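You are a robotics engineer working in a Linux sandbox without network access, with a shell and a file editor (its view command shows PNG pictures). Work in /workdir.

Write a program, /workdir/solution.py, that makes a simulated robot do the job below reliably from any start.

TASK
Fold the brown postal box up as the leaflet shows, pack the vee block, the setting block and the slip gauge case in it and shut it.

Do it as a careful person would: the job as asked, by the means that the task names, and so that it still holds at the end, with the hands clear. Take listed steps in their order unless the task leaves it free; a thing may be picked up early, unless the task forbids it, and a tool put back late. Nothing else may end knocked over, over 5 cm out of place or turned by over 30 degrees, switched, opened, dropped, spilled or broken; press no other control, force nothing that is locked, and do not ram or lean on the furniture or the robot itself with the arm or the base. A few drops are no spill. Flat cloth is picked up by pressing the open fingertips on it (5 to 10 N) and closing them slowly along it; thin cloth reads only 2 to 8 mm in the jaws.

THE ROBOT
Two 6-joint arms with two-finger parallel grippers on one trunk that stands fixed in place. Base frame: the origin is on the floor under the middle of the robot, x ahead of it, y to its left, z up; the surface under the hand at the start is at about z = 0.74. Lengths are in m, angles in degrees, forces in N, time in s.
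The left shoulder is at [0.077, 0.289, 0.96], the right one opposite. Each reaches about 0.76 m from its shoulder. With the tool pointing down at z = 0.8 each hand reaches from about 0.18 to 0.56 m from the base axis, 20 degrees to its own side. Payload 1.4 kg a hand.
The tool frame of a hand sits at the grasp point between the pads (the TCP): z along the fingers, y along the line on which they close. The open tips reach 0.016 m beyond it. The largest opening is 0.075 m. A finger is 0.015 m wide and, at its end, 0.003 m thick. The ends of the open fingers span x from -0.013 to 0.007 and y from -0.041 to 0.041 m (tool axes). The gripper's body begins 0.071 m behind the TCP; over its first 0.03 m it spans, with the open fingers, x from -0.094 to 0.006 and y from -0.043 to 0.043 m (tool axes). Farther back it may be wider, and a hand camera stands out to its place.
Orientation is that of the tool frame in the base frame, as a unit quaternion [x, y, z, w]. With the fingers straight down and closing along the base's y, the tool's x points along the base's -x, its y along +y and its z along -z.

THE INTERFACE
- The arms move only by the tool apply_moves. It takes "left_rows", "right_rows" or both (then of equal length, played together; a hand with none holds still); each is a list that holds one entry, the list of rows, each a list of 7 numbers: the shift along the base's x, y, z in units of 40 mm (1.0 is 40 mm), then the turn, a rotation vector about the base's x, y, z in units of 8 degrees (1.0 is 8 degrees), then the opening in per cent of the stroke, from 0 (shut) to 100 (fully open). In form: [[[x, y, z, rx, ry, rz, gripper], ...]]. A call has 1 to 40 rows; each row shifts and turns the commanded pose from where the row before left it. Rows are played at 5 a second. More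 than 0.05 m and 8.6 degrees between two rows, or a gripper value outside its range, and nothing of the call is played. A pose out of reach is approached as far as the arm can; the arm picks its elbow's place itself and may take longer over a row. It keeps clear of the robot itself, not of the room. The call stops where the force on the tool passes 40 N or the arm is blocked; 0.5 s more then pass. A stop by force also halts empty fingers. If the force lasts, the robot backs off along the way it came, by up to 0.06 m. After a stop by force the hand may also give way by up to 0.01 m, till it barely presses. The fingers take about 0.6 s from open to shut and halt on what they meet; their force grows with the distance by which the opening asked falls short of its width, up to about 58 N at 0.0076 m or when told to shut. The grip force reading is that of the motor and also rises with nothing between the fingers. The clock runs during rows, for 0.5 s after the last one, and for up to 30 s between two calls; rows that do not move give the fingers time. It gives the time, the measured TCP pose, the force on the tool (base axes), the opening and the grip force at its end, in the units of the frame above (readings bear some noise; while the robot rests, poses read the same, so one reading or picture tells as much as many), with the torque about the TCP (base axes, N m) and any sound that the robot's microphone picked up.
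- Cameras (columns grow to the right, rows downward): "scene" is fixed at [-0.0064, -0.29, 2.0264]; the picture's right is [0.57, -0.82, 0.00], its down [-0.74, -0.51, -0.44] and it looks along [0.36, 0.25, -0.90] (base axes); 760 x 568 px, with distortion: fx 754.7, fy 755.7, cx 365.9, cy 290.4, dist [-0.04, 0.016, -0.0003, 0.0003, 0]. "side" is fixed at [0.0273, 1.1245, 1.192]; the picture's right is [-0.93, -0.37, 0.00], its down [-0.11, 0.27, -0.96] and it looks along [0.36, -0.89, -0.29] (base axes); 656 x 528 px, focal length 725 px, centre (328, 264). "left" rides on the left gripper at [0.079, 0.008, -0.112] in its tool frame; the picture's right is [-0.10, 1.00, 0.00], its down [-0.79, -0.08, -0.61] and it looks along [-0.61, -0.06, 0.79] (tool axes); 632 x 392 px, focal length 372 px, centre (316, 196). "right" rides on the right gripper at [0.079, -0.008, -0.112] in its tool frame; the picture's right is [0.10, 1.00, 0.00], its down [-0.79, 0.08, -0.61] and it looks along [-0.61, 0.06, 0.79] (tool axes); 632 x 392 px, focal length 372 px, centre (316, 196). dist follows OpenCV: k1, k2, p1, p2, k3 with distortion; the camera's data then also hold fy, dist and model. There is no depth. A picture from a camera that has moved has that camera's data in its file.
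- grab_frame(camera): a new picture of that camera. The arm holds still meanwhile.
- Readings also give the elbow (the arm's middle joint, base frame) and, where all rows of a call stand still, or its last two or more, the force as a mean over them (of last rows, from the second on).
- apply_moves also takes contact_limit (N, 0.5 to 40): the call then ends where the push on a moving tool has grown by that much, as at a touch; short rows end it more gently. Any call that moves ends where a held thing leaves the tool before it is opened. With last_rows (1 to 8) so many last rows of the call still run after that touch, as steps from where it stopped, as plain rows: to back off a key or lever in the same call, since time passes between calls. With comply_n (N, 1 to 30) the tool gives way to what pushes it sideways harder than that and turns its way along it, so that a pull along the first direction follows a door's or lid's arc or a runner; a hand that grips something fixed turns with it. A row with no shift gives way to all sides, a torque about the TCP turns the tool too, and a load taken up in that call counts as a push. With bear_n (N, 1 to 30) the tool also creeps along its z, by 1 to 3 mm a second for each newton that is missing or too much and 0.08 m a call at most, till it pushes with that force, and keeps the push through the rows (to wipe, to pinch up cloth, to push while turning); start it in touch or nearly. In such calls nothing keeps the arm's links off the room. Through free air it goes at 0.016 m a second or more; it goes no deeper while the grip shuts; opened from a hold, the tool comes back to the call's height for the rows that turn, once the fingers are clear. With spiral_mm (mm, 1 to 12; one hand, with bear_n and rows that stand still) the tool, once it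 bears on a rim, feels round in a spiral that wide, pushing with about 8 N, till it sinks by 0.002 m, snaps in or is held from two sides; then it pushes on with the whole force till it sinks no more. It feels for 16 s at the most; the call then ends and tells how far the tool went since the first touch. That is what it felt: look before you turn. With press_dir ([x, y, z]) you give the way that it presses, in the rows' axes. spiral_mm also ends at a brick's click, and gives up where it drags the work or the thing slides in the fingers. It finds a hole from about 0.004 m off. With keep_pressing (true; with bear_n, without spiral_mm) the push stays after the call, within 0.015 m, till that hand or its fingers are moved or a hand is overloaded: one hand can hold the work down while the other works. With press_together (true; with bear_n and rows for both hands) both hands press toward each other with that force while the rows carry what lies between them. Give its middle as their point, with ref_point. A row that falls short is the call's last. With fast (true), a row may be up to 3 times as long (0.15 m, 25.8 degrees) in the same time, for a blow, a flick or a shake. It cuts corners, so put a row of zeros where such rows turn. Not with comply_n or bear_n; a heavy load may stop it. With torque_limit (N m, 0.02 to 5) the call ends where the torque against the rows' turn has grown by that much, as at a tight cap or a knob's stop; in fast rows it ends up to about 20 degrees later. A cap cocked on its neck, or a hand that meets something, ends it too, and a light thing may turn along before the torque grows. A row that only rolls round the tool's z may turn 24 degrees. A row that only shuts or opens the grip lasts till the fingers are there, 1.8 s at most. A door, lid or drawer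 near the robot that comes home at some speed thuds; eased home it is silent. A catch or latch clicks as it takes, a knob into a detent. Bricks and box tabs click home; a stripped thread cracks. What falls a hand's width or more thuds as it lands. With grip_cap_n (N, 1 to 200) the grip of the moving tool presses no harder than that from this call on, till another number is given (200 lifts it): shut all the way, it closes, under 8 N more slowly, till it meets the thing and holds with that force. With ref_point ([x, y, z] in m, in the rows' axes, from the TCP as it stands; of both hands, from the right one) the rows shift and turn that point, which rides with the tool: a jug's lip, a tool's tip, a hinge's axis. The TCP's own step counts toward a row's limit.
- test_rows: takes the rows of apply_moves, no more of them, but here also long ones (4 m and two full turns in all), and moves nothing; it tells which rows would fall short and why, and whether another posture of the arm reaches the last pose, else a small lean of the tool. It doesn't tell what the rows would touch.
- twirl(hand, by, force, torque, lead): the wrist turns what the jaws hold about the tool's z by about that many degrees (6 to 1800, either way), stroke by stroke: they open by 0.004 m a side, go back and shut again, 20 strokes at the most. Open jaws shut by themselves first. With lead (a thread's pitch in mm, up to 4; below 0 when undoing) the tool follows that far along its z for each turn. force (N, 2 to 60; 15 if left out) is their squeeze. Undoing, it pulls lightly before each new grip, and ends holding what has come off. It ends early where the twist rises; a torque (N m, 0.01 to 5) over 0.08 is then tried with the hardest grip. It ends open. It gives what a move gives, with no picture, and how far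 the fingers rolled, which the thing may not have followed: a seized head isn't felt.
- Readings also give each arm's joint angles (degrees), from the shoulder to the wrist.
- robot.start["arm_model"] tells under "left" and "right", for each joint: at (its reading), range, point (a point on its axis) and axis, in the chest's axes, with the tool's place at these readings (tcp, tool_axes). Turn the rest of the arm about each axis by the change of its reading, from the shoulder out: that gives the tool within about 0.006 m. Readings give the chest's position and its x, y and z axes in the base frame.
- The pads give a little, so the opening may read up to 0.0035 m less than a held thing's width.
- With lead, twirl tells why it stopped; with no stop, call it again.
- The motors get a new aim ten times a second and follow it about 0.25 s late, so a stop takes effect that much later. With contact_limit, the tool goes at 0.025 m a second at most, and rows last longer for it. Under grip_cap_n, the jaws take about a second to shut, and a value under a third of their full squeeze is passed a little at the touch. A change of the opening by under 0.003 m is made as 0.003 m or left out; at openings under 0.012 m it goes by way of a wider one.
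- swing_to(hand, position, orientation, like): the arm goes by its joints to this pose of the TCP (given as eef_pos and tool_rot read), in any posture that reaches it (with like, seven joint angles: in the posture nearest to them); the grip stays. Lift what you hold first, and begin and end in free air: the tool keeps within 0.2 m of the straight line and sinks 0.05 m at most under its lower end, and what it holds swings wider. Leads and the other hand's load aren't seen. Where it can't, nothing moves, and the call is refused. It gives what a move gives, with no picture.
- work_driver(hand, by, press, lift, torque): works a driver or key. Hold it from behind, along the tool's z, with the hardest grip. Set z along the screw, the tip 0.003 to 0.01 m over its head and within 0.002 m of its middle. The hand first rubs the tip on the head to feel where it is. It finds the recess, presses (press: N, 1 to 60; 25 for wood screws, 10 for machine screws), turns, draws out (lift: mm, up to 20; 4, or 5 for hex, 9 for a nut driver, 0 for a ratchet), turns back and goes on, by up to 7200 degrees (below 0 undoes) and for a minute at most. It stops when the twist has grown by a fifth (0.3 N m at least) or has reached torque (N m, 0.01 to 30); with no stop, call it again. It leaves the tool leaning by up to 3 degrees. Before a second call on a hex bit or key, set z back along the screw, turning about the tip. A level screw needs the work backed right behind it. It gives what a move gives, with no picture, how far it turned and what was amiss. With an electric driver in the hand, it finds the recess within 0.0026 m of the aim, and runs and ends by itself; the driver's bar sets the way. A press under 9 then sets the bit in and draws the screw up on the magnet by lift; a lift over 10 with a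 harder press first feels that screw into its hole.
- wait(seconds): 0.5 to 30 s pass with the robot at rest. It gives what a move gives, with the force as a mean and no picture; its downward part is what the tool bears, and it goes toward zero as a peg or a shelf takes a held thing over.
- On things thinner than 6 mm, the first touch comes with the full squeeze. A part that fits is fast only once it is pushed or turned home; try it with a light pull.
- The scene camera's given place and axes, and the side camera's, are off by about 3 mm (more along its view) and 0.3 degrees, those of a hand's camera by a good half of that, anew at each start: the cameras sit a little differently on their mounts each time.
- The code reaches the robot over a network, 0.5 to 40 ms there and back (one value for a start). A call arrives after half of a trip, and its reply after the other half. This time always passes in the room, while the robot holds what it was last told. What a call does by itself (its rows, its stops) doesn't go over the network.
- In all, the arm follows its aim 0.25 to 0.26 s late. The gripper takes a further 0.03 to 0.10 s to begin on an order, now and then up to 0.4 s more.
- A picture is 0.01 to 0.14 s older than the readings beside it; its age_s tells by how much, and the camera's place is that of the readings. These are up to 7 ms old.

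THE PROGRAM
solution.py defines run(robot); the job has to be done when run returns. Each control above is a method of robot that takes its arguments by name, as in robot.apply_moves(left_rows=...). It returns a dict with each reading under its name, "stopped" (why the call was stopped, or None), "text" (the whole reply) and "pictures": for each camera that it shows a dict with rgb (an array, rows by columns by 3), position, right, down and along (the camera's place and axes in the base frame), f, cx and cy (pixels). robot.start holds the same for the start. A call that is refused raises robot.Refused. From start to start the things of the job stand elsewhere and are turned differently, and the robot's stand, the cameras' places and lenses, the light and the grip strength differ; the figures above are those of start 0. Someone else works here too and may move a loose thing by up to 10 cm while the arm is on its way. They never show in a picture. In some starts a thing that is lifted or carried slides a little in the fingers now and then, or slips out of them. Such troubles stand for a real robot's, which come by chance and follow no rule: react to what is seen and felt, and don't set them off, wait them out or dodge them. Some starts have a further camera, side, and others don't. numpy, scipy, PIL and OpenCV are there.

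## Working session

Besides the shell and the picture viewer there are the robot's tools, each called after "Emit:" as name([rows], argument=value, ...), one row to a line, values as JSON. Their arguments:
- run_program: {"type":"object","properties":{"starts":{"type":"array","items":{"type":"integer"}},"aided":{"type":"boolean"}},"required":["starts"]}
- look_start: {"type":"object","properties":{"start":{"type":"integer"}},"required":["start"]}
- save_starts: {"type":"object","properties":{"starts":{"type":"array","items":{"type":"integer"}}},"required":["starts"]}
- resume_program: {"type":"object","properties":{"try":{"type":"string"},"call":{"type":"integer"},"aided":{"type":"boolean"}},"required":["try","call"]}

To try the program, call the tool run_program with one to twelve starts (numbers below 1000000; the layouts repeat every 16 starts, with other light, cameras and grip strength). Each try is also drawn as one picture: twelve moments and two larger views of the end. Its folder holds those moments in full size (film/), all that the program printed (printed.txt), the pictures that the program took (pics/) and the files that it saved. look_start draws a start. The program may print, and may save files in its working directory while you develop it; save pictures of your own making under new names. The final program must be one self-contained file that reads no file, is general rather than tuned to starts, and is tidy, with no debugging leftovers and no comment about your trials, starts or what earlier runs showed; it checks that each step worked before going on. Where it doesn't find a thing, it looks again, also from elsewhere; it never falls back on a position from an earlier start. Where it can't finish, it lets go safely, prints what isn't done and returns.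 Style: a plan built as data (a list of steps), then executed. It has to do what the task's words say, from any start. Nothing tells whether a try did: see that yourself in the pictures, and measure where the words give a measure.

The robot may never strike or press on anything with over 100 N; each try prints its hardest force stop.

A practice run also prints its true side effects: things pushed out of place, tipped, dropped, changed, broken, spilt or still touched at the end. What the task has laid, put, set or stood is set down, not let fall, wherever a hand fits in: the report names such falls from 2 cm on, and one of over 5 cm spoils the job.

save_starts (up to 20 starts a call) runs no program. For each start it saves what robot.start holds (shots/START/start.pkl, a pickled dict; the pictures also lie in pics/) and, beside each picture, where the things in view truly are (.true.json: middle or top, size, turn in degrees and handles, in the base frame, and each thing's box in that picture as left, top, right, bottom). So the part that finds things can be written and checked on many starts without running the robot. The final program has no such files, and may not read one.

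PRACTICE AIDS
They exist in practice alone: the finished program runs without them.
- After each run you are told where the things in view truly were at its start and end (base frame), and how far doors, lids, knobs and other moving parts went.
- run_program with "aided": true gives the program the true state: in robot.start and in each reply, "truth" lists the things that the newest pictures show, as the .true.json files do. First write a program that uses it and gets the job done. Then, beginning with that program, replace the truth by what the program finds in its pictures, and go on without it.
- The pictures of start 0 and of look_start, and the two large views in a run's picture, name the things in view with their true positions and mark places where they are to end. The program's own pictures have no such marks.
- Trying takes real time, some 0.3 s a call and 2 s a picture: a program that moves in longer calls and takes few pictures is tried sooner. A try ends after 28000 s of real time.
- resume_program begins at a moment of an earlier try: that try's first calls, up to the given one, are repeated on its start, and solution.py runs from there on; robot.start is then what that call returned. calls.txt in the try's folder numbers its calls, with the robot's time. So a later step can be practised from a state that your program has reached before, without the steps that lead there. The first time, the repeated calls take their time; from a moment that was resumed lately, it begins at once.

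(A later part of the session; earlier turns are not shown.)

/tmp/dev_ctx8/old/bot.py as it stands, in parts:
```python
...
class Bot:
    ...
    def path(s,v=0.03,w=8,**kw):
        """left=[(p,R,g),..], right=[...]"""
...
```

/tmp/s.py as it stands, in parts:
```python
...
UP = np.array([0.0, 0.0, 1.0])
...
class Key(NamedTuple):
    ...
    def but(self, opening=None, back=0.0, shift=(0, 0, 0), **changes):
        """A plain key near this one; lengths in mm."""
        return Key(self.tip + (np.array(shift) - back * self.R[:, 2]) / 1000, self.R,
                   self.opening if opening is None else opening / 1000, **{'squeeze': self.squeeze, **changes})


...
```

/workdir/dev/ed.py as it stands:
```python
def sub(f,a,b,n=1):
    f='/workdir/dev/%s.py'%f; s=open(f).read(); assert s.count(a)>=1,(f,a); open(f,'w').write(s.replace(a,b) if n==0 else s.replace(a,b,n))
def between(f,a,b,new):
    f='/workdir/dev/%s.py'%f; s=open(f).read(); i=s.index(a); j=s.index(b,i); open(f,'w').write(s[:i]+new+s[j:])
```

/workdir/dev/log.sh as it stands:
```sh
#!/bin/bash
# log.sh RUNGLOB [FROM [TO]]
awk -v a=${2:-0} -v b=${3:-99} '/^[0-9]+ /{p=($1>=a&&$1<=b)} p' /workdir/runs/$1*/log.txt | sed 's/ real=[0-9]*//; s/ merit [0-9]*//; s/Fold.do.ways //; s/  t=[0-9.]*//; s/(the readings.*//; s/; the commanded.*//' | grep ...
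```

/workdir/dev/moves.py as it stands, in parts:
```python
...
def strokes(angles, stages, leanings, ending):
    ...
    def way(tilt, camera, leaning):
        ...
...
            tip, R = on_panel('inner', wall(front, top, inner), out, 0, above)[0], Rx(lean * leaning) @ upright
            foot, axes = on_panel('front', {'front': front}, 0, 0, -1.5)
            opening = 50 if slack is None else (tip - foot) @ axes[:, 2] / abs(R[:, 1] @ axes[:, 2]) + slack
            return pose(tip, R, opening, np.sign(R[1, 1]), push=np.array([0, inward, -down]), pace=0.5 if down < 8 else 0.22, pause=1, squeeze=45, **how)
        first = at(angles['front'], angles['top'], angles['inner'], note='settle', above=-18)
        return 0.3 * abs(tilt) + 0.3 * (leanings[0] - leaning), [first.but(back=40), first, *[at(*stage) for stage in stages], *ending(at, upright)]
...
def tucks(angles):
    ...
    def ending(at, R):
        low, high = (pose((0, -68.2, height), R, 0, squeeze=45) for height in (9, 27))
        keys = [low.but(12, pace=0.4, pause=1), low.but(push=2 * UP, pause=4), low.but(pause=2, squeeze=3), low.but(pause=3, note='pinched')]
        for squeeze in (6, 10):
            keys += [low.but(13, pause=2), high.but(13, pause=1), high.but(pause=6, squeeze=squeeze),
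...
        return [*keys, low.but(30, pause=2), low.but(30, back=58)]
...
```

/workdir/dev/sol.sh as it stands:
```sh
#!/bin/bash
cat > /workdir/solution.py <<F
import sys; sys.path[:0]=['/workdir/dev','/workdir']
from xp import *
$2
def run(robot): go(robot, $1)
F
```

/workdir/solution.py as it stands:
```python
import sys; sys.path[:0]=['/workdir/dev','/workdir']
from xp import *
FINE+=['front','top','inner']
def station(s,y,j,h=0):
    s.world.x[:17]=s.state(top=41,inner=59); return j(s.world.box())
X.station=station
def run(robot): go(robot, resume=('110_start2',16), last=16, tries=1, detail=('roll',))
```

Emit:
resume_program(try="110_start2", call=289, aided=true)

```text
start 2: the program ran to its end; ended at 735 s after 44 calls; force stops 0; side effects: none; picture: runs/126_start2/film.png
truly, at the start (base frame, m): brown postal box middle [0.536, 0.079, 0.741], turned 134.0 degrees; vee block middle [0.641, -0.194, 0.752], turned 4.0 degrees; brown postal box inside top [0.535, 0.078, 0.743], turned 134.0 degrees; setting block middle [0.576, -0.113, 0.75], turned 121.0 degrees; slip gauge case middle [0.718, -0.002, 0.751], turned 96.0 degrees; brown postal box right back ear middle [0.402, 0.088, 0.741], turned to 0.0 degrees (shut 90.0, open 0.0); brown postal box lid flap middle [0.352, -0.101, 0.741], turned to -0.0 degrees (shut 90.0, open 0.0); brown postal box right lid wing middle [0.345, 0.019, 0.741], turned to 0.0 degrees (shut 90.0, open 0.0); brown postal box right side middle [0.466, 0.151, 0.741], turned to 0.0 degrees (shut 90.0, open 0.0); brown postal box lid middle [0.41, -0.044, 0.741], turned to -0.0 degrees (shut 90.0, open 0.0); brown postal box left lid wing middle [0.472, -0.111, 0.741], turned to 0.0 degrees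 (shut 90.0, open 0.0); brown postal box back wall middle [0.471, 0.016, 0.741], turned to -0.0 degrees (shut 90.0, open 0.0); brown postal box right front ear middle [0.532, 0.215, 0.741], turned to -0.0 degrees (shut 90.0, open 0.0); brown postal box left back ear middle [0.542, -0.056, 0.741], turned to 0.0 degrees (shut 90.0, open 0.0); brown postal box front wall middle [0.601, 0.142, 0.741], turned to -0.0 degrees (shut 90.0, open 0.0); brown postal box wall top middle [0.617, 0.158, 0.741], turned to -0.0 degrees (shut 90.0, open 0.0)
truly, at the end (base frame, m): brown postal box middle [0.409, 0.064, 0.742], turned 22.0 degrees; vee block middle [0.641, -0.194, 0.752], turned 4.0 degrees; brown postal box inside top [0.408, 0.066, 0.743], turned 22.0 degrees; setting block middle [0.576, -0.113, 0.75], turned 121.0 degrees; slip gauge case middle [0.718, -0.002, 0.751], turned 96.0 degrees; brown postal box lid flap middle [0.312, 0.303, 0.742], turned to 0.0 degrees (shut 90.0, open 0.0); brown postal box lid middle [0.342, 0.228, 0.742], turned to -0.0 degrees (shut 90.0, open 0.0); brown postal box right lid wing middle [0.426, 0.264, 0.742], turned to 0.0 degrees (shut 90.0, open 0.0); brown postal box left lid wing middle [0.257, 0.195, 0.742], turned to 0.0 degrees (shut 90.0, open 0.0); brown postal box back wall middle [0.375, 0.148, 0.742], turned to 0.0 degrees (shut 90.0, open 0.0); brown postal box right back ear middle [0.438, 0.152, 0.761], turned to 83.8 degrees (shut 90.0, open 0.0); brown postal box left back ear middle [0.327, 0.108, 0.76], turned to 82.7 degrees (shut 90.0, open 0.0); brown postal box left front ear middle [0.382, -0.022, 0.76], turned to 87.5 degrees (shut 90.0, open 0.0); brown postal box wall top middle [0.445, -0.025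, 0.775], turned to 15.9 degrees (shut 90.0, open 0.0); brown postal box inner wall middle [0.44, -0.011, 0.788], turned to 79.6 degrees (shut 90.0, open 0.0); brown postal box front wall middle [0.441, -0.013, 0.757], turned to 52.2 degrees (shut 90.0, open 0.0)
truly, parts that move: brown postal box right back ear turns from 90 (shut) to 0 (open) degrees: 0 at the start, 0 to 83.8 on the way, 83.8 at the end; brown postal box lid flap turns from 90 (shut) to 0 (open) degrees: -0 at the start, -0 to -0 on the way, 0 at the end; brown postal box right lid wing turns from 90 (shut) to 0 (open) degrees: 0 at the start, 0 to 0 on the way, 0 at the end; brown postal box right side turns from 90 (shut) to 0 (open) degrees: 0 at the start, 0 to 92.1 on the way, 89.4 at the end; brown postal box lid turns from 90 (shut) to 0 (open) degrees: -0 at the start, -0.1 to -0 on the way, -0 at the end; brown postal box left lid wing turns from 90 (shut) to 0 (open) degrees: 0 at the start, 0 to 0 on the way, 0 at the end; brown postal box back wall turns from 90 (shut) to 0 (open) degrees: -0 at the start, -0 to 8.8 on the way, 0 at the end; brown postal box right front ear turns from 90 (shut) to 0 (open) degrees: -0 at the start, -0 to 96.7 on the way, 86.3 at the end
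left: ['roll the inner wall over']
```

```bash
cd /workdir && dev/log.sh $(ls runs | tail -1) | sed 's/ box([^)]*)//' | grep -v ') l d('
```

```text
16 roll the inner wall over call=271
  right room 16 (box 23) #6 (405,69,24)
   (-8,-126,83) r d(-2,2,-2) F(-1,-1,1) g49  51.4 18.3 79.6 (-645,573)
   (0,-103,51) r d(-3,-1,-2) F(0,0,0) g49  51.4 18.3 79.6 (-645,573)
   (0,-77,29) r d(-3,0,-2) F(0,0,-1) g49  59.6 35.0 89.4 (-518,384)
   (0,-71,33) r d(-3,2,-2) F(0,1,-1) g35  61.4 34.8 90.6 (-507,371)
   (0,-66,33) r d(-3,1,-2) F(0,2,-1) g30 s-=92 s+=92 fe-=98 fe+=97 72.7 5.4 119.2 (-474,330)
   (0,-61,31) r d(-3,-2,-1) F(1,3,-2) g30 s+=90 fe+=89 78.3 5.1 120.3 (-447,300)
   (0,-61,26) r d(-3,-1,2) F(1,1,-4) g27  84.5 12.3 117.6 (-425,244)
   (0,-62,20) r d(-3,-1,8) F(2,-1,-6) g27  85.4 12.5 118.3 (-425,234)
   (0,-64,16) r d(-5,-1,-9) F(0,0,0) g25  86.8 43.6 108.3 (-492,118)
   (0,-68,9) r d(-4,-3,-2) F(0,0,1) g13  90.7 48.2 124.1 (-613,58)
   (0,-68,9) r d(-3,-4,-1) F(0,1,2) g8  90.8 56.1 122.8 (-652,48)
   (0,-68,9) r d(-5,-4,-4) F(0,0,1) g9  90.7 57.6 120.6 (-646,46)
   (0,-68,9) r d(-4,-4,-4) F(0,0,1) g8  90.7 58.1 121.1 (-652,46)
   (0,-68,9) r d(-4,-2,-3) F(0,0,1) g13  90.0 54.9 117.2 (-607,53)
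   (0,-68,27) r d(-5,-3,-10) F(0,0,3) g13  90.1 52.2 119.1 (-604,56)
   (0,-68,27) r d(-5,-3,-10) F(0,0,3) g10  90.7 55.3 121.6 (-639,49)
   (0,-68,9) r d(-8,-3,-9) F(0,0,-14) g9 R(3,0,18)  90.7 60.2 119.0 (-651,44)
   (0,-68,9) r d(-6,-4,-4) F(0,0,-2) g9  90.7 60.2 119.1 (-652,44)
   (0,-68,9) r d(-5,-3,-3) F(0,0,1) g13  89.9 56.4 115.9 (-608,52)
   (0,-68,27) r d(-6,-2,-10) F(0,-1,3) g12  90.4 52.0 120.8 (-614,55)
   (0,-68,27) r d(-6,-3,-10) F(0,0,3) g9  90.7 55.4 121.6 (-639,49)
   (0,-68,9) r d(-10,-2,-10) F(0,0,-19) g9 R(1,0,23)  90.7 60.2 119.0 (-651,44)
   (0,-68,9) r d(-7,-3,-4) F(0,0,-2) g9  90.7 60.2 119.0 (-651,44)
   (0,-68,9) r d(-3,0,-2) F(0,-1,0) g30  86.5 46.9 104.9 (-489,117)
   (-12,-68,66) r d(1,3,-25) F(-3,-2,9) g31 bk=9 80.3 15.0 116.2 (-444,257)
    => i105 tp=16 in=80 peak 27 | err tp+13 in-12
LEFT ['roll the inner wall over'] t=735
```

```bash
cd /workdir && python3 - <<'E'
import sys; sys.path[:0]=['dev']
from ed import *
sub('moves',"pace=0.5 if down < 8 else 0.22, pause=1, squeeze=45, **how)","pace=0.5 if down < 8 else 0.22,\n                        pause=1, squeeze=16, **how)")
sub('moves',"keys = [low.but(12, pace=0.4, pause=1), low.but(push=2 * UP, pause=4), low.but(pause=2, squeeze=3), low.but(pause=3, note='pinched')]",
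"keys = [low.but(12, pace=0.4, squeeze=16), low.but(pause=4, squeeze=16, note='pinched'), low.but(push=2 * UP, pause=4),\n                low.but(pause=2, squeeze=3), low.but(pause=3)]")
E
dev/sol.sh "resume=('110_start2',16), last=16, tries=1, detail=('roll',)" "FINE+=['front','top','inner']"
```

```text
(no output)
```

Emit:
resume_program(try="110_start2", call=271, aided=true)

```text
start 2: the program ran to its end; ended at 663 s after 32 calls; force stops 1, the hardest at 41 N; side effects: none; picture: runs/127_start2/film.png
truly, at the start (base frame, m): brown postal box middle [0.536, 0.079, 0.741], turned 134.0 degrees; vee block middle [0.641, -0.194, 0.752], turned 4.0 degrees; brown postal box inside top [0.535, 0.078, 0.743], turned 134.0 degrees; setting block middle [0.576, -0.113, 0.75], turned 121.0 degrees; slip gauge case middle [0.718, -0.002, 0.751], turned 96.0 degrees; brown postal box right back ear middle [0.402, 0.088, 0.741], turned to 0.0 degrees (shut 90.0, open 0.0); brown postal box lid flap middle [0.352, -0.101, 0.741], turned to -0.0 degrees (shut 90.0, open 0.0); brown postal box right lid wing middle [0.345, 0.019, 0.741], turned to 0.0 degrees (shut 90.0, open 0.0); brown postal box right side middle [0.466, 0.151, 0.741], turned to 0.0 degrees (shut 90.0, open 0.0); brown postal box lid middle [0.41, -0.044, 0.741], turned to -0.0 degrees (shut 90.0, open 0.0); brown postal box left lid wing middle [0.472, -0.111, 0.741], turned to 0.0 degrees (shut 90.0, open 0.0); brown postal box back wall middle [0.471, 0.016, 0.741], turned to -0.0 degrees (shut 90.0, open 0.0); brown postal box right front ear middle [0.532, 0.215, 0.741], turned to -0.0 degrees (shut 90.0, open 0.0); brown postal box left back ear middle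 [0.542, -0.056, 0.741], turned to 0.0 degrees (shut 90.0, open 0.0); brown postal box front wall middle [0.601, 0.142, 0.741], turned to -0.0 degrees (shut 90.0, open 0.0); brown postal box wall top middle [0.617, 0.158, 0.741], turned to -0.0 degrees (shut 90.0, open 0.0)
truly, at the end (base frame, m): brown postal box middle [0.408, 0.065, 0.742], turned 22.0 degrees; vee block middle [0.641, -0.194, 0.752], turned 4.0 degrees; brown postal box inside top [0.408, 0.066, 0.743], turned 22.0 degrees; setting block middle [0.576, -0.113, 0.75], turned 121.0 degrees; slip gauge case middle [0.718, -0.002, 0.751], turned 96.0 degrees; brown postal box lid flap middle [0.312, 0.303, 0.742], turned to 0.0 degrees (shut 90.0, open 0.0); brown postal box lid middle [0.342, 0.228, 0.742], turned to -0.2 degrees (shut 90.0, open 0.0); brown postal box right lid wing middle [0.426, 0.264, 0.742], turned to 0.0 degrees (shut 90.0, open 0.0); brown postal box left lid wing middle [0.257, 0.196, 0.742], turned to 0.0 degrees (shut 90.0, open 0.0); brown postal box back wall middle [0.374, 0.149, 0.742], turned to 0.1 degrees (shut 90.0, open 0.0); brown postal box right back ear middle [0.438, 0.153, 0.761], turned to 83.8 degrees (shut 90.0, open 0.0); brown postal box left back ear middle [0.326, 0.108, 0.76], turned to 82.7 degrees (shut 90.0, open 0.0); brown postal box left front ear middle [0.381, -0.021, 0.76], turned to 86.9 degrees (shut 90.0, open 0.0); brown postal box wall top middle [0.444, -0.023, 0.774], turned to 53.3 degrees (shut 90.0, open 0.0); brown postal box inner wall middle [0.438, -0.008, 0.787], turned to 46.1 degrees (shut 90.0, open 0.0); brown postal box front wall middle [0.44, -0.013, 0.756], turned to 50.6 degrees (shut 90.0, open 0.0)
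truly, parts that move: brown postal box right back ear turns from 90 (shut) to 0 (open) degrees: 0 at the start, 0 to 83.8 on the way, 83.8 at the end; brown postal box lid flap turns from 90 (shut) to 0 (open) degrees: -0 at the start, -0 to -0 on the way, 0 at the end; brown postal box right lid wing turns from 90 (shut) to 0 (open) degrees: 0 at the start, 0 to 0 on the way, 0 at the end; brown postal box right side turns from 90 (shut) to 0 (open) degrees: 0 at the start, 0 to 90.1 on the way, 89.4 at the end; brown postal box lid turns from 90 (shut) to 0 (open) degrees: -0 at the start, -0.3 to -0 on the way, -0.2 at the end; brown postal box left lid wing turns from 90 (shut) to 0 (open) degrees: 0 at the start, 0 to 0 on the way, 0 at the end; brown postal box back wall turns from 90 (shut) to 0 (open) degrees: -0 at the start, -0 to 0.3 on the way, 0.1 at the end; brown postal box right front ear turns from 90 (shut) to 0 (open) degrees: -0 at the start, -0 to 95.2 on the way, 86.1 at the end
left: ['roll the inner wall over']
```

```bash
cd /workdir && dev/log.sh $(ls runs | tail -1) | sed 's/ box([^)]*)//; s/ (-[0-9]*,[0-9]*)$//' | grep -v ') l d('; dev/sol.sh ""
```

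```text
16 roll the inner wall over call=271
  right room 16 (box 23) #6 (405,69,24)
   (-8,-133,87) r d(1,-1,-3) F(0,0,1) g50  51.4 53.2 25.1
   (0,-110,55) r d(-2,-1,-2) F(0,0,0) g50  51.4 53.2 25.1
   (0,-76,27) r d(-3,-1,-3) F(0,0,-3) g50 fe+=95 69.0 82.2 33.7
   (0,-70,32) r d(-4,5,-5) F(0,0,-1) g34 fe+=88 74.5 78.8 40.5
   (0,-65,31) r d(-4,1,-3) F(0,2,-3) g30 fe-=89 77.0 68.2 58.1
   (0,-61,29) r d(-5,0,-5) F(0,2,-2) g28  88.5 71.5 60.0
   (0,-61,25) r d(-6,-2,-7) F(0,1,-2) g25  86.3 81.8 64.8
   (0,-62,19) r d(-7,-2,-10) F(0,-1,-2) g25  87.4 85.6 68.9
   (0,-64,16) r d(-9,-1,-14) F(0,-2,-1) g25  87.6 85.8 70.0
   (0,-68,9) r d(-7,2,-4) F(1,-1,1) g20  89.2 82.1 80.7
   (0,-68,9) r d(-7,1,-4) F(1,-1,0) g17  88.8 76.8 90.4
roll the inner wall over: the fingers did not close on the card
   (-7,-67,5) r d(2,6,2) F(0,-1,-0) g31  85.3 75.0 68.6
    => i105 in=46 peak 24 | err tp+28 in-28
LEFT ['roll the inner wall over'] t=663
```

```bash
cd /workdir && ls runs | tail -5 && wc -l dev/*.py && cat dev/sol.sh && grep -n "pinched" dev/*.py
```

```text
123_start8
124_start8
125_start2
126_start2
127_start2
    14 dev/brief.py
     9 dev/build.py
   174 dev/core.py
     4 dev/ed.py
    38 dev/ev.py
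    30 dev/evitems.py
    10 dev/evshow.py
    14 dev/feas.py
   199 dev/finding.py
    41 dev/ident.py
   502 dev/job.py
    14 dev/maps.py
    52 dev/mock.py
   165 dev/model.py
    18 dev/mont.py
   399 dev/motion.py
   390 dev/moves.py
    24 dev/reinspect.py
    10 dev/replay.py
    63 dev/shape.py
    12 dev/showfound.py
    13 dev/showitems.py
    15 dev/showpacked.py
    47 dev/state.py
    15 dev/tab.py
    11 dev/top.py
   310 dev/vision.py
   119 dev/xp.py
  2712 total
#!/bin/bash
cat > /workdir/solution.py <<F
import sys; sys.path[:0]=['/workdir/dev','/workdir']
from xp import *
$2
def run(robot): go(robot, $1)
F
dev/mock.py:10:for n in ('pinched','gripped','set_down','trim','feel','borne'): setattr(motion.Body,n,lambda s,h:None)
dev/motion.py:247:    def pinched(self, hand):
dev/moves.py:108:            wide.but(back=45), wide, at(first, bend, start, 0, 24, pace=0.4), at(first, bend, start, pause=2, note='pinched'),
dev/moves.py:134:        grip = at(first, start, pause=2, note='pinched')
dev/moves.py:229:        keys = [low.but(12, pace=0.4, squeeze=16), low.but(pause=4, squeeze=16, note='pinched'), low.but(push=2 * UP, pause=4),
dev/moves.py:251:            at(40).but(back=45), at(40), at(0, pause=2, note='pinched'),
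```

```bash
cd /workdir && cat dev/moves.py
```

```text
from motion import *


def hand_axes(fingers, camera_side):
    z = unit(fingers)
    x = unit(np.array(camera_side, float) - z * (z @ camera_side))
    return np.c_[x, cross_matrix(z) @ x, z]


def pose(tip, R, opening, finger=0, **how):
    """A key from lengths in mm; with `finger` (+1 or -1 along the tool's y) the place is that finger's tip."""
    return Key((np.array(tip, float) - R[:, 1] * finger * opening / 2) / 1000, R, opening / 1000, **how)


def on_panel(name, angles, out, along=0.0, above=0.0):
    """A point (mm) given from the middle of a panel's crease, and the panel's axes: out, along, above."""
    middle, way = HINGES[name]
    R, t = panel_frame(name, angles)
    axes = R @ np.c_[cross_matrix(UP) @ way, way, UP]
    return (R @ middle + t) * 1000 + axes @ [out, along, above], axes


def pinch(name, angles, out, along, slant, camera, opening, above=0.0, roll=0.0, **how):
    """The fingers on both faces of a panel, pointing at its crease but for the slant."""
    tip, axes = on_panel(name, angles, out, along, above)
    c, s = math.cos(rad(slant)), math.sin(rad(slant))
    R = about(axes[:, 1], roll) @ hand_axes(axes @ [-c, s, 0], axes @ [s, c, 0] * camera)
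    return pose(tip, R, opening, **how)


def variants(way, **choices):
    return [way(**dict(zip(choices, values))) for values in product(*choices.values())]


def pins(us, vs, best, force):
    """Press the blank onto the table with the shut fingers, near the line along which it will be pushed."""
    def way(spot, lean, yaw):
        down = pose((*spot, 3), spin(rad([*lean, 0])) @ Rz(yaw) @ DOWN, 0, push=-force * UP)
        return 0.2 * np.hypot(*lean) + 0.08 * math.dist(spot, best), [down.but(shift=50 * UP), down.but(shift=4 * UP), down]
    return variants(way, spot=product(us, vs), lean=product((-22, 0, 22), repeat=2), yaw=range(0, 360, 45))


def flicks(name, length, places, leans, now, stages):
    """Push on a panel's edge, towards its crease, and carry it up by friction through stages of
    (angles, distance from the crease, force inwards, force down)."""
    out, along = on_panel(name, {}, 0)[1].T[:2]
    force, height = stages[0][2], on_panel(name, now, length)[0][2]
    under = min(height - 3, 10) if height > 8 else 1.5
    stages = [stage for stage in stages[:-3] if on_panel(name, stage[0], length)[0][2] > height + 5] + stages[-3:]

    def way(place, tilt, camera, lean):
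        R = about(out, tilt) @ about(np.cross(UP, out), lean) @ hand_axes(-UP, camera * along)

        def at(angles, s, inward, down=-1.0, above=-under, **how):
            return pose(on_panel(name, angles, s, place, above)[0], R, 60, np.sign(R[:, 1] @ out), push=-inward * out - down * UP, **how)
        if height > 8:
            meet = [at(now, length, 0, 0, pace=0.6), at(now, length, 0.6 * force, 0.25 * force, pace=0.6)]
            near = meet[0].but(shift=12 * out)
        else:
            near, *meet = (at({}, length + 8, 0, 2, pace=0.5), at({}, length, force, 3, pace=0.6, pause=2), at({}, length, 3, 9, pause=2),
                           at({}, length, force, 3, note='feel'), at({}, length, force, 0))
        clear = at(*stages[-3][:2], 0, 0, -22)
        return 0.4 * abs(tilt) + 0.3 * abs(lean - leans[0]) + 0.05 * abs(place), [
            near.but(shift=45 * UP), near.but(shift=8 * UP, note='settle'), near, *meet,
            *[at(*stage, pace=0.6) for stage in stages[:-1]], at(*stages[-1], above=-1.5, pause=4), clear, clear.but(shift=35 * UP)]
    return variants(way, place=places, tilt=(-20, -12, -6, 0, 6, 12, 20), camera=(-1, 1), lean=leans)


def lifts(ear, angles):
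    length, place = 49 if 'front' in ear else 47.2, -4 * np.sign(HINGES[ear][0][0] * HINGES[ear][1][0])
    return flicks(ear, length, [place], (4.5, 2, 8), angles, [({ear: a}, length - inset, *push) for a, inset, *push in (
        (13, 0, 6.5), (26, 0, 5.5, 1), (42, 1, 4, 2.5), (60, 5, 2.4, 1.5), (80, 11, 1.7, 0), (112, 13, 1.4, 0))])


def wall(front, top, inner):
    return {'front': front, 'top': top, 'inner': inner}


def raises(angles):
    return flicks('inner', 35.6, (-12, 0, 12), (16, 10), angles, [(wall(front, bend, bend), out, force) for front, bend, out, force in (
        (18, 6, 35.6, 5), (35, 10, 35.6, 4.5), (52, 10, 33, 3.5), (72, 10, 28, 3.5), (90, 10, 22, 3.5))])


def ajar(angle):
    """The back and the lid when the lid has come up that far from flat."""
    back = min(0.58 * angle, 90)
    return {'back': back, 'lid': angle - back}


def hoists(angles):
    return flicks('flap', 30.2, (-40, 0, 40), (20, 12), angles, [({'back': back, 'lid': lid}, out, force) for back, lid, out, force in (
        (16, 10, 30, 2), (26, 24, 26, 2), (36, 34, 20, 1.5), (50, 42, 15, 1.3), (70, 48, 12, 1.3))])


def hauls(ear, angles):
    """Stand a side up by its lifted ear, and turn the ear back so that it won't prop the side."""
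    side = PANELS[ear][0]
    outward = np.sign(HINGES[ear][0][0] * HINGES[ear][1][0])
    first, (hinge, axis) = angles[side], HINGES[side]

    def way(start, end, camera, bend):
        def at(a, e, slant, torque=0.0, g=0, above=0, **how):
            key = pinch(ear, {ear: e, side: a}, 24, 5 * outward, -slant * outward, camera, g, above, **how)
            swing = np.cross(axis, key.tip - hinge)
            return key._replace(tip=key.tip + 0.008 * key.R[:, 2], push=torque * swing / (swing @ swing))
        wide, last = at(first, bend, start, 0, 50, -10), at(65, -5, end, 0, 36, pause=1)
        return 0.08 * abs(start - 30) + 0.08 * abs(end - 60) + 0.1 * abs(bend - 65), [
            wide.but(back=45), wide, at(first, bend, start, 0, 24, pace=0.4), at(first, bend, start, pause=2, note='pinched'),
            at(first + 30, bend - 5, (2 * start + end) / 3, 0.16), at(first / 2 + 60, bend - 20, (start + 2 * end) / 3, 0.16),
            at(88, 10, end, 0.12), at(105, -50, end, 0.12, pause=3), at(65, -5, end), last, last.but(back=45)]
    return variants(way, start=(-10, 10, 30), end=(60, 75, 90, 105), camera=(-1, 1), bend=(60, 75))


def lifted(angles, by):
    """The creases when the lid has been pushed up by so many degrees."""
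    back = min(angles['back'] + 0.58 * by, 90)
    return {**angles, 'back': back, 'lid': angles['back'] + angles['lid'] + by - back}


def lid_grasps(upper):
    """Slants and camera sides that keep the fingers' broad side off the lid."""
    if not upper:
        return list(product((-30, -15, 0, 15, 30), (-1, 1)))
    return [(-upper * slant, upper) for slant in (30, 45, 60, 75, 90)] + [(-upper * slant, -upper) for slant in (25, 40, 55)]


def rolls(name, angles):
    """Pinch a wing or the flap of the raised lid and roll it in."""
    now, upper = angles['back'] + angles['lid'], np.sign(HINGES[name][1][1])

    def way(along, grasp, early, lifts, top):
        at = lambda by, a, g=0, **how: pinch(name, {**lifted(angles, by), name: a}, 17, along, *grasp, g, squeeze=45, **how)
        (first, last), start, rest = lifts, angles[name] + early, 0.5 * top
        grip = at(first, start, pause=2, note='pinched')

        def behind(by, gap, opening, **how):
            tip, axes = on_panel(name, lifted(angles, by), 17, along, -gap - early / 5)
            return pose(tip, grip.R, opening, -np.sign(grip.R[:, 1] @ axes[:, 2]), **how)
        wide, free = behind(0, 15, 60), at(max(last, 20 - now) if last < 0 else 0.6 * last, rest, 30, pause=1)._replace(R=at(last, rest).R)
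        return 0.1 * early + 0.2 * (140 - top) + 0.05 * abs(first - 15), [
            wide.but(back=45), wide, behind(first, 2, 40), behind(first, 2, 16, pace=0.3), grip,
            *[at(*both) for both in np.linspace((first, start), (last, top), 5)[1:-1]],
            at(last, top, pause=4), at(last, (top + rest) / 2), at(last, rest), at(last, rest, 20), free, free.but(back=45)]
    if name == 'flap':
        return variants(way, along=(-30, 0, 30), grasp=lid_grasps(upper), early=(20, 35),
                        lifts=[(6, 8 - now), (6, 25 - now)], top=(110, 125, 140))
    return variants(way, along=[38 * upper], grasp=lid_grasps(upper), early=(15, 30, 45), lifts=[(by, by) for by in (8, 20, 35)], top=(120, 140))


def presses(angles):
    """Press on the top of the front wall with the shut fingers."""
    def way(place, across, along, yaw):
        on = pose((place, -66.5, 43), Ry(along) @ Rx(across) @ Rz(yaw) @ DOWN, 0)
        return 0.5 * abs(across) + 0.2 * abs(along) + 0.05 * abs(place), [
            on.but(shift=45 * UP), on.but(shift=6 * UP, note='settle'), on, on.but(push=-7 * UP, pause=1, note='borne'),
            on.but(push=-27 * UP, pause=3), on, on.but(shift=45 * UP)]
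    return variants(way, place=(-30, 0, 30), across=(-12, 0, 12), along=(-15, 0, 15), yaw=(90, 270))


def levels(angles):
    """Press the tray back down when the box has come to rest on its lid."""
    def way(lean, yaw):
        keys = [pose(1000 * put(bend('back', -share * angles['back']), on_blank((0, 25))) + 4 * UP, Rx(-lean) @ Rz(yaw) @ DOWN, 0, pace=0.4)
                for share in (1.3, 0.8, 0.4, 0.1)]
        return 0.2 * abs(lean - 30), [keys[0].but(back=50), *keys, keys[-1].but(back=70)]
    return variants(way, lean=(20, 30, 40), yaw=range(0, 360, 45))


def crimps(ear, angles):
    """Sweep an ear round with one finger while the other keeps outside the side, then squeeze the two flat together."""
    hinge, axes = on_panel(ear, {PANELS[ear][0]: 90}, 0)
    out, inward = axes[:, 0], axes[:, 2]
    now = rad(angles[ear])

    def way(lean, tilt):
        R = about(out, lean) @ about(np.cross(UP, out), tilt) @ hand_axes(-UP, -out)

        def at(beyond, within, opening, push=(0, 0), **how):
            return pose(hinge - 5 * UP + beyond * out + within * inward, R, opening, np.sign(R[:, 1] @ inward),
                        push=push[0] * out + push[1] * inward, squeeze=8, **how)
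        far = 36 + 0.4 * max(-tilt, 0)
        first = at(far, min(47 * math.sin(now) - 22, 0), 14)
        free, last = at(20, 20, 34, pause=1), at(-40, 18, 42).but(shift=6 * UP)
        return 0.3 * abs(lean) + 0.2 * abs(tilt), [
            first.but(back=50), first, at(far, 0, 14, (0, 1)), at(far - 8, 16, 30, (-1, 1)), at(far / 2 - 10, 26, 42, (-1.5, 0)),
            at(-18, 22, 36, (-1.5, -1), pace=0.7), at(-24, 12, 18, (-1, 0), pace=0.4), at(-24, 5, 0, (-1, 0), pause=5),
            at(-24, 18, 30, pace=0.5), at(0, 24, 38), free, free.but(back=32), last.but(back=26), last,
            last.but(24, shift=13.5 * inward, push=3.5 * inward, pause=2), last, last.but(back=45)]
    return variants(way, lean=(-12, 0, 12), tilt=(-30, -15, 0, 15, 30))


def strokes(angles, stages, leanings, ending):
    """Lead the inner wall with one finger, while the other keeps outside the front, through stages of (front, top, inner,
    the first's distance from the crease, share of the lean, the other's distance from the front, force inwards, force down)."""
    def way(tilt, camera, leaning):
        upright = Ry(tilt) @ hand_axes(-UP, (camera, 0, 0))

        def at(front, top, inner, out=stages[0][3], lean=1, slack=None, inward=0, down=0, above=-2, **how):
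            tip, R = on_panel('inner', wall(front, top, inner), out, 0, above)[0], Rx(lean * leaning) @ upright
            foot, axes = on_panel('front', {'front': front}, 0, 0, -1.5)
            opening = 50 if slack is None else (tip - foot) @ axes[:, 2] / abs(R[:, 1] @ axes[:, 2]) + slack
            return pose(tip, R, opening, np.sign(R[1, 1]), push=np.array([0, inward, -down]), pace=0.5 if down < 8 else 0.22,
                        pause=1, squeeze=16, **how)
        first = at(angles['front'], angles['top'], angles['inner'], note='settle', above=-18)
        return 0.3 * abs(tilt) + 0.3 * (leanings[0] - leaning), [first.but(back=40), first, *[at(*stage) for stage in stages], *ending(at, upright)]
    return variants(way, tilt=(-24, -12, 0, 12, 24), camera=(-1, 1), leaning=leanings)


def bends(angles):
    """Stand the front up and bend its top over onto the ears."""
    return strokes(angles, [(*creases, 25, 1, None, *push) for creases, push in (
        ((70, 8, 5), (2, 0)), ((90, 16, 12), (5, 1)), ((90, 32, 19), (5, 3)), ((90, 45, 27), (2, 5.5)), ((88, 80, 20), (-1.5, 9)),
        ((88, 90, 25), (-2, 14)), ((88, 90, 25), (-2, 14)), ((80, 75, 10), (0, 2)))], (16, 8),
        lambda at, _: [at(60, 57, 2, above=-20), at(60, 57, 2, above=-20).but(back=40)])


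def tucks(angles):
    """Catch the front between the fingers and stand it up, roll the inner wall down over the ears, and stroke its tabs into the slots."""
    rest, first = angles['top'] + angles['inner'], max(angles['front'] + 8, 64)

    def stage(front, curl, out, lean, slack, inward, extra=0):
        strain = max(curl - rest, 8)
        top, dip = min(54 + 0.7 * strain, 90), rad(front + rest + strain - 180)
        spring = 6 * min(strain / 70, 1) * (math.cos(dip) + 0.3 * math.sin(dip))
        return front, top, rest + strain - top, out, lean, slack, inward, spring + extra

    def ending(at, R):
        low, high = (pose((0, -68.2, height), R, 0, squeeze=45) for height in (9, 27))
        keys = [low.but(12, pace=0.4, squeeze=16), low.but(pause=4, squeeze=16, note='pinched'), low.but(push=2 * UP, pause=4),
                low.but(pause=2, squeeze=3), low.but(pause=3)]
        for squeeze in (6, 10):
            keys += [low.but(13, pause=2), high.but(13, pause=1), high.but(pause=6, squeeze=squeeze),
                     low.but(push=-(1.5 * squeeze + 7) * UP, pace=0.25, pause=3, squeeze=squeeze), low.but(push=-3 * UP, squeeze=squeeze)]
        return [*keys, low.but(30, pause=2), low.but(30, back=58)]
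    return strokes(angles, [
        stage(first, 180 - first, 27, 1, 16, 0.5), stage(first, 180 - first, 27, 1, 1, 2), stage(77, 118, 22, 0.7, 0, 3),
        stage(87, 122, 21, 0.35, 0, 3), stage(89, 135, 22, 0.15, 1, 1), stage(90, 146, 25, 0.1, 2, -1),
        stage(90, 154, 27, 0, 3.5, -1, 1)], (36, 30, 24), ending)


def steers(angles, handles, frames, down):
    """Pinch the box by a standing side or ear and take it through frames, bearing down on it."""
    def way(name, along, slant, camera, steep):
        place = along if 'side' in name else 5 * np.sign(HINGES[name][0][0] * HINGES[name][1][0])

        def at(opening, **how):
            return pinch(name, {**angles, name: min(angles[name] + steep, 90)}, 18 if 'side' in name else 24, place, slant, camera,
                         opening, squeeze=45 if down else 30, **how)
        last = at(30, pause=1).within(frames[-1])
        return 0.1 * abs(slant) + 0.1 * steep, [
            at(40).but(back=45), at(40), at(0, pause=2, note='pinched'),
            *[at(0).within(frame)._replace(push=-down * UP) for frame in frames], at(0, pause=1).within(frames[-1]), last, last.but(back=45)]
    return variants(way, name=handles, along=(-35, 0, 35), slant=range(-45, 46, 15), camera=(-1, 1), steep=(5, 20))


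def slides(angles, handles, now, goal):
    """Slide the box from one (x, y, yaw) to another."""
    return steers(angles, handles, [relative(frame_at(*place), frame_at(*now)) for place in np.linspace(now, goal, 5)[1:]], 0)


def rocks(crease, by, angles):
    """Rock the tray over a crease and back, so that the table bends up the panel beyond it."""
    return steers(angles, ['side-', 'side+'], [bend(crease, -by * s) for s in (0.25, 0.5, 0.75, 1, 1, 1, 0.75, 0.5, 0.25, 0)], 5)


def rakes(name, length, anchor, top, angles):
    """Press one finger on the card inside a standing panel, and with the other bend the panel over to `top` degrees."""
    out, along = on_panel(name, {}, 0)[1].T[:2]
    raised = [{key: s * angles[key] for key in ('back', 'lid')} for s in ((1, 0.6, 0.3, 0) if 'wing' in name else (0,))]
    hold, first = min(length - 4, 0.6 * anchor), min(anchor, 60 - length * math.cos(rad(angles[name])))

    def way(place, tilt, camera):
        def at(lean, opening, down=0, inward=0, state={}, above=1.5, anchor=anchor, **how):
            R = about(out, tilt) @ about(np.cross(UP, out), -lean) @ hand_axes(-UP, camera * along)
            tip = on_panel(name, state, -anchor, place, 1.5)[0] + (above - 1.5) * UP
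            return pose(tip, R, opening, -np.sign(R[:, 1] @ out), push=-down * UP - inward * out, **how)

        def over(angle, **how):
            span = anchor + hold * np.exp(1j * rad(angle))
            return at(deg(np.angle(span)), abs(span), 4 + angle / 8, angle / 25 - 2, **how)
        near = [at(6, 75, state=state, above=7, anchor=first) for state in raised]
        clear = [at(18, 75, state=state, above=8) for state in raised[::-1]]
        return 0.3 * abs(tilt) + 0.05 * abs(place), [
            near[0].but(shift=45 * UP), *near, near[-1].but(note='settle'), at(6, 75, above=6), at(6, 75, above=0), at(6, 75, 15),
            at(18, 0.95 * anchor + 0.5 * length, 16, 1, pace=0.6), over(95, pace=0.5), over(120, pace=0.2),
            *[over(angle, pace=0.4, pause=1) for angle in range(135, top, 15)], over(top, pause=4), over(top - 20),
            at(26, 70, 14, pace=0.3, pause=2), *clear, clear[-1].but(shift=45 * UP)]
    return variants(way, place=(-20, 0, 20), tilt=(-24, -12, 0, 12, 24), camera=(-1, 1))


def over(item, R):
    """A pose near one with these axes from which the camera sees an item steeply and whole."""
    lean = deg(math.asin(-R[2, 0]))
    R = about(R[:, 1], max(lean - 20, 0)) @ R
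    return pose(item.size[2] / 2 * UP, R, 75).but(back=75 + 3 * max(lean - 20, 0), shift=15 * R[:, 0] + 10 * UP)


def hands_over(item, lying, goal, rise, skews=(0,)):
    """Take an item that lies at one frame and set it down at another, `rise` mm above the table on the way.
    Jaws that close askew turn it square."""
    def way(camera, lean, turn, quarter, skew):
        R = Ry(camera * lean) @ hand_axes(-UP, (camera, 0, 0))
        low = pose((8 * R[0, 2], 0, 4 + 6 * abs(R[0, 2])), R, 0, squeeze=50)
        start, end = (lying[0] @ Rz(quarter + skew), lying[1]), (goal[0] @ Rz(turn), goal[1])
        swing, loose = unspin(end[0] @ start[0].T), min(item.size[0], item.size[1] + 3) + 7
        gate = end[1] + unit(start[1] - end[1]) * min(0.16, 0.8 * math.dist(start[1], end[1]))
        if rise > 40 and gate[1] > 0.07:
            gate = np.array([math.copysign(0.16, gate[0]), 0.07, 0])

        def high(share, place, **how):
            return low.but(shift=rise * UP, push=item.weight * UP, **how).within((spin(share * swing) @ start[0], place * [1, 1, 0]))
        take = [over(item, R), low.but(75, shift=28 * UP, note='settle'), low.but(75 if skew else loose + 16), low.but(pause=4, note='gripped')]
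        leave = [low.but(push=-2 * UP, pace=0.5, pause=1, note='set_down'), low.but(loose, pause=3), low.but(loose, shift=80 * UP)]
        return 0.15 * abs(lean - 5) + 0.3 * abs(skew) + quarter / 30, [
            *[key.within(start) for key in take], high(0, start[1], note='trim'), high(0.5, (start[1] + gate) / 2),
            high(1, gate, note='trim'), high(1, end[1], note='trim'), *[key.within(end) for key in leave]]
    return variants(way, camera=(-1, 1), lean=range(-25, 46, 5 if len(skews) == 1 else 10), turn=(0, 180),
                    quarter=range(0, 180, round(deg(item.period()))), skew=skews)


def packs(item, start):
    return hands_over(item, start, (np.eye(3), np.array([*item.slot, 1000 * CARD]) / 1000), 48)


def nudges(item, start, turn, stroke, bearing):
    """Push an item along the table with the shut fingers; the push and the arm's bearing are turned so far from its length."""
    frame, face = (start[0] @ Rz(turn), start[1]), np.abs(Rz(turn)[:2, 0]) @ item.size[:2] / 2

    def way(heading, lean, roll):
        R = Rz(bearing - turn + heading) @ Ry(-lean) @ Rz(roll) @ DOWN
        balls = 1000 * ((FINGER_BALLS[:, :3] * [1, np.sign(R[0, 1]), 1] - TIP * UP) @ R.T + FINGER_BALLS[:, 3:] * [1, 0, -1])
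        lead = max(map(tuple, balls[balls[:, 2] < item.size[2] - 9]))
        on = pose((-face - lead[0], 3 * R[1, 2] - lead[1], 9), R, 0)
        drag = item.weight * (np.array([0.4, 0, 0]) + np.array([0.7, 0, -2.2]) * max(-R[0, 2], 0))
        return 0.1 * lean + 0.1 * lead[0], [key.within(frame) for key in (
            over(item, R), on.but(shift=(-9, 0, 35)), on.but(shift=(-10, 0, 10), note='settle'), on.but(shift=(-10, 0, 0)), on,
            *[on.but(shift=(by, 0, 0), push=drag, pace=0.6, pause=1) for by in (4, stroke)],
            on.but(shift=(stroke - 8, 0, 4)), on.but(back=30, shift=(stroke - 8, 0, 45)))]
    return variants(way, heading=range(-32, 33, 8), lean=(10, 30, 45, 55, 62), roll=range(0, 360, 90))


def draws(shift):
    """Press on the blank with the shut fingers and draw it along the table."""
    pull = 3.3 * unit(shift) - 6 * UP

    def way(heading, lean, roll):
        on = pose((0, 30, 3), Rz(heading) @ Ry(lean) @ Rz(roll) @ DOWN, 0)
        return 0.1 * lean, [
            on.but(shift=60 * UP), on.but(shift=8 * UP, note='settle'), on.but(shift=-2 * UP), on.but(push=-6 * UP), on.but(push=pull),
            on.but(shift=shift, push=pull, pace=0.7, pause=3), on.but(shift=shift, push=-6 * UP), on.but(shift=shift),
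            on.but(shift=shift + 60 * UP)]
    return variants(way, heading=range(0, 360, 20), lean=(0, 20, 40), roll=range(0, 360, 90))


def shuts(angles):
    """Stroke the lid over so that the back wall leads, draw the flap in with the other finger, and press the lid home."""
    back, lid = angles['back'], angles['lid']
    stages = [(85, 5, 120), (90, 15, 118), (90, 30, 115), (90, 45, 112, 0.8), (90, 58, 110, 0.6)] if lid < 30 else [
        (back + 8, lid + 2, 62), (75, max(lid, 56), 64), (88, 60, 76, 0.8), (90, 64, 92, 0.6)]

    def way(camera, tilt, leaning, place):
        def at(spot, lean, opening=0, push=(0, 0), **how):
            R = Rx(-lean) @ Ry(tilt) @ hand_axes(-UP, (camera, 0, 0))
            return pose((place, *spot[-2:]), R, opening, np.sign(R[1, 1]), push=np.array([0.0, *push]), squeeze=10, **how)

        def behind(back, lid, out, share=1.0, gap=4, **how):
            return at(on_panel('lid', {'back': back, 'lid': lid}, out, 0, -gap)[0], share * leaning, **how)

        def hook(back, gap, **how):
            key = behind(back, lid, 135, 0.8, 1.5, **how)
            return key._replace(tip=key.tip + 0.024 * key.R[:, 2] + [0, gap / 1000, 0])
        first, *rise = [behind(back, lid, stages[0][2], gap=25)] if back + lid > 75 else [
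            hook(back, 22), *[hook(angle, 0, push=(-1, 0)) for angle in np.linspace(back, 80 - lid, 4)]]
        return 0.3 * abs(tilt) + 0.2 * (40 - leaning) + 0.05 * abs(place), [
            first.but(back=40), first, *rise, *[behind(*stage, pace=0.6) for stage in stages], at((-28, 82), 14, 0, (-0.5, -1)),
            at((-28, 82), 12, 52, (-0.5, -1), pause=2), at((-28, 82), -8, 50, (-0.5, -1), pace=0.5, pause=1),
            at((-28, 82), -16, 40, (0, -1), pace=0.4), at((-28, 82), -24, 32, (0.5, -1), pace=0.4),
            at((-26, 82), -30, 26, (2, -1), pace=0.4, pause=2), at((-28, 55), -28, 26, (2, -2), pace=0.4, pause=2),
            at((-30, 54), -14, 32, (0, -2), pace=0.5), at((-30, 52), 12, 40, (0, -2), pause=1),
            at((-30, 43), 10, 40, (0, -3), pace=0.5, pause=2), at((-30, 60), 10, 40), at((0, 140), 10, 40)]
    return variants(way, camera=(-1, 1), tilt=(-24, -12, 0, 12, 24), leaning=(30, 40), place=(-30, 0, 30))


def gazes(target, distance, roll):
    """Point a hand's camera at a place (base frame), with the hand rolled about that far."""
    def way(pitch, yaw, extra):
        R = Rz(yaw) @ Ry(-pitch) @ Rz(roll + extra) @ DOWN
        tip = target - R @ (np.array([-0.35, 0, 0.93]) * distance + [0.079, 0, -0.112 - TIP])
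        return 0.1 * (abs(pitch - 10) + abs(extra)), [Key(tip, R, STROKE)]
    return variants(way, pitch=range(-10, 61, 10), yaw=range(-45, 46, 15), extra=(-20, 0, 20))
```

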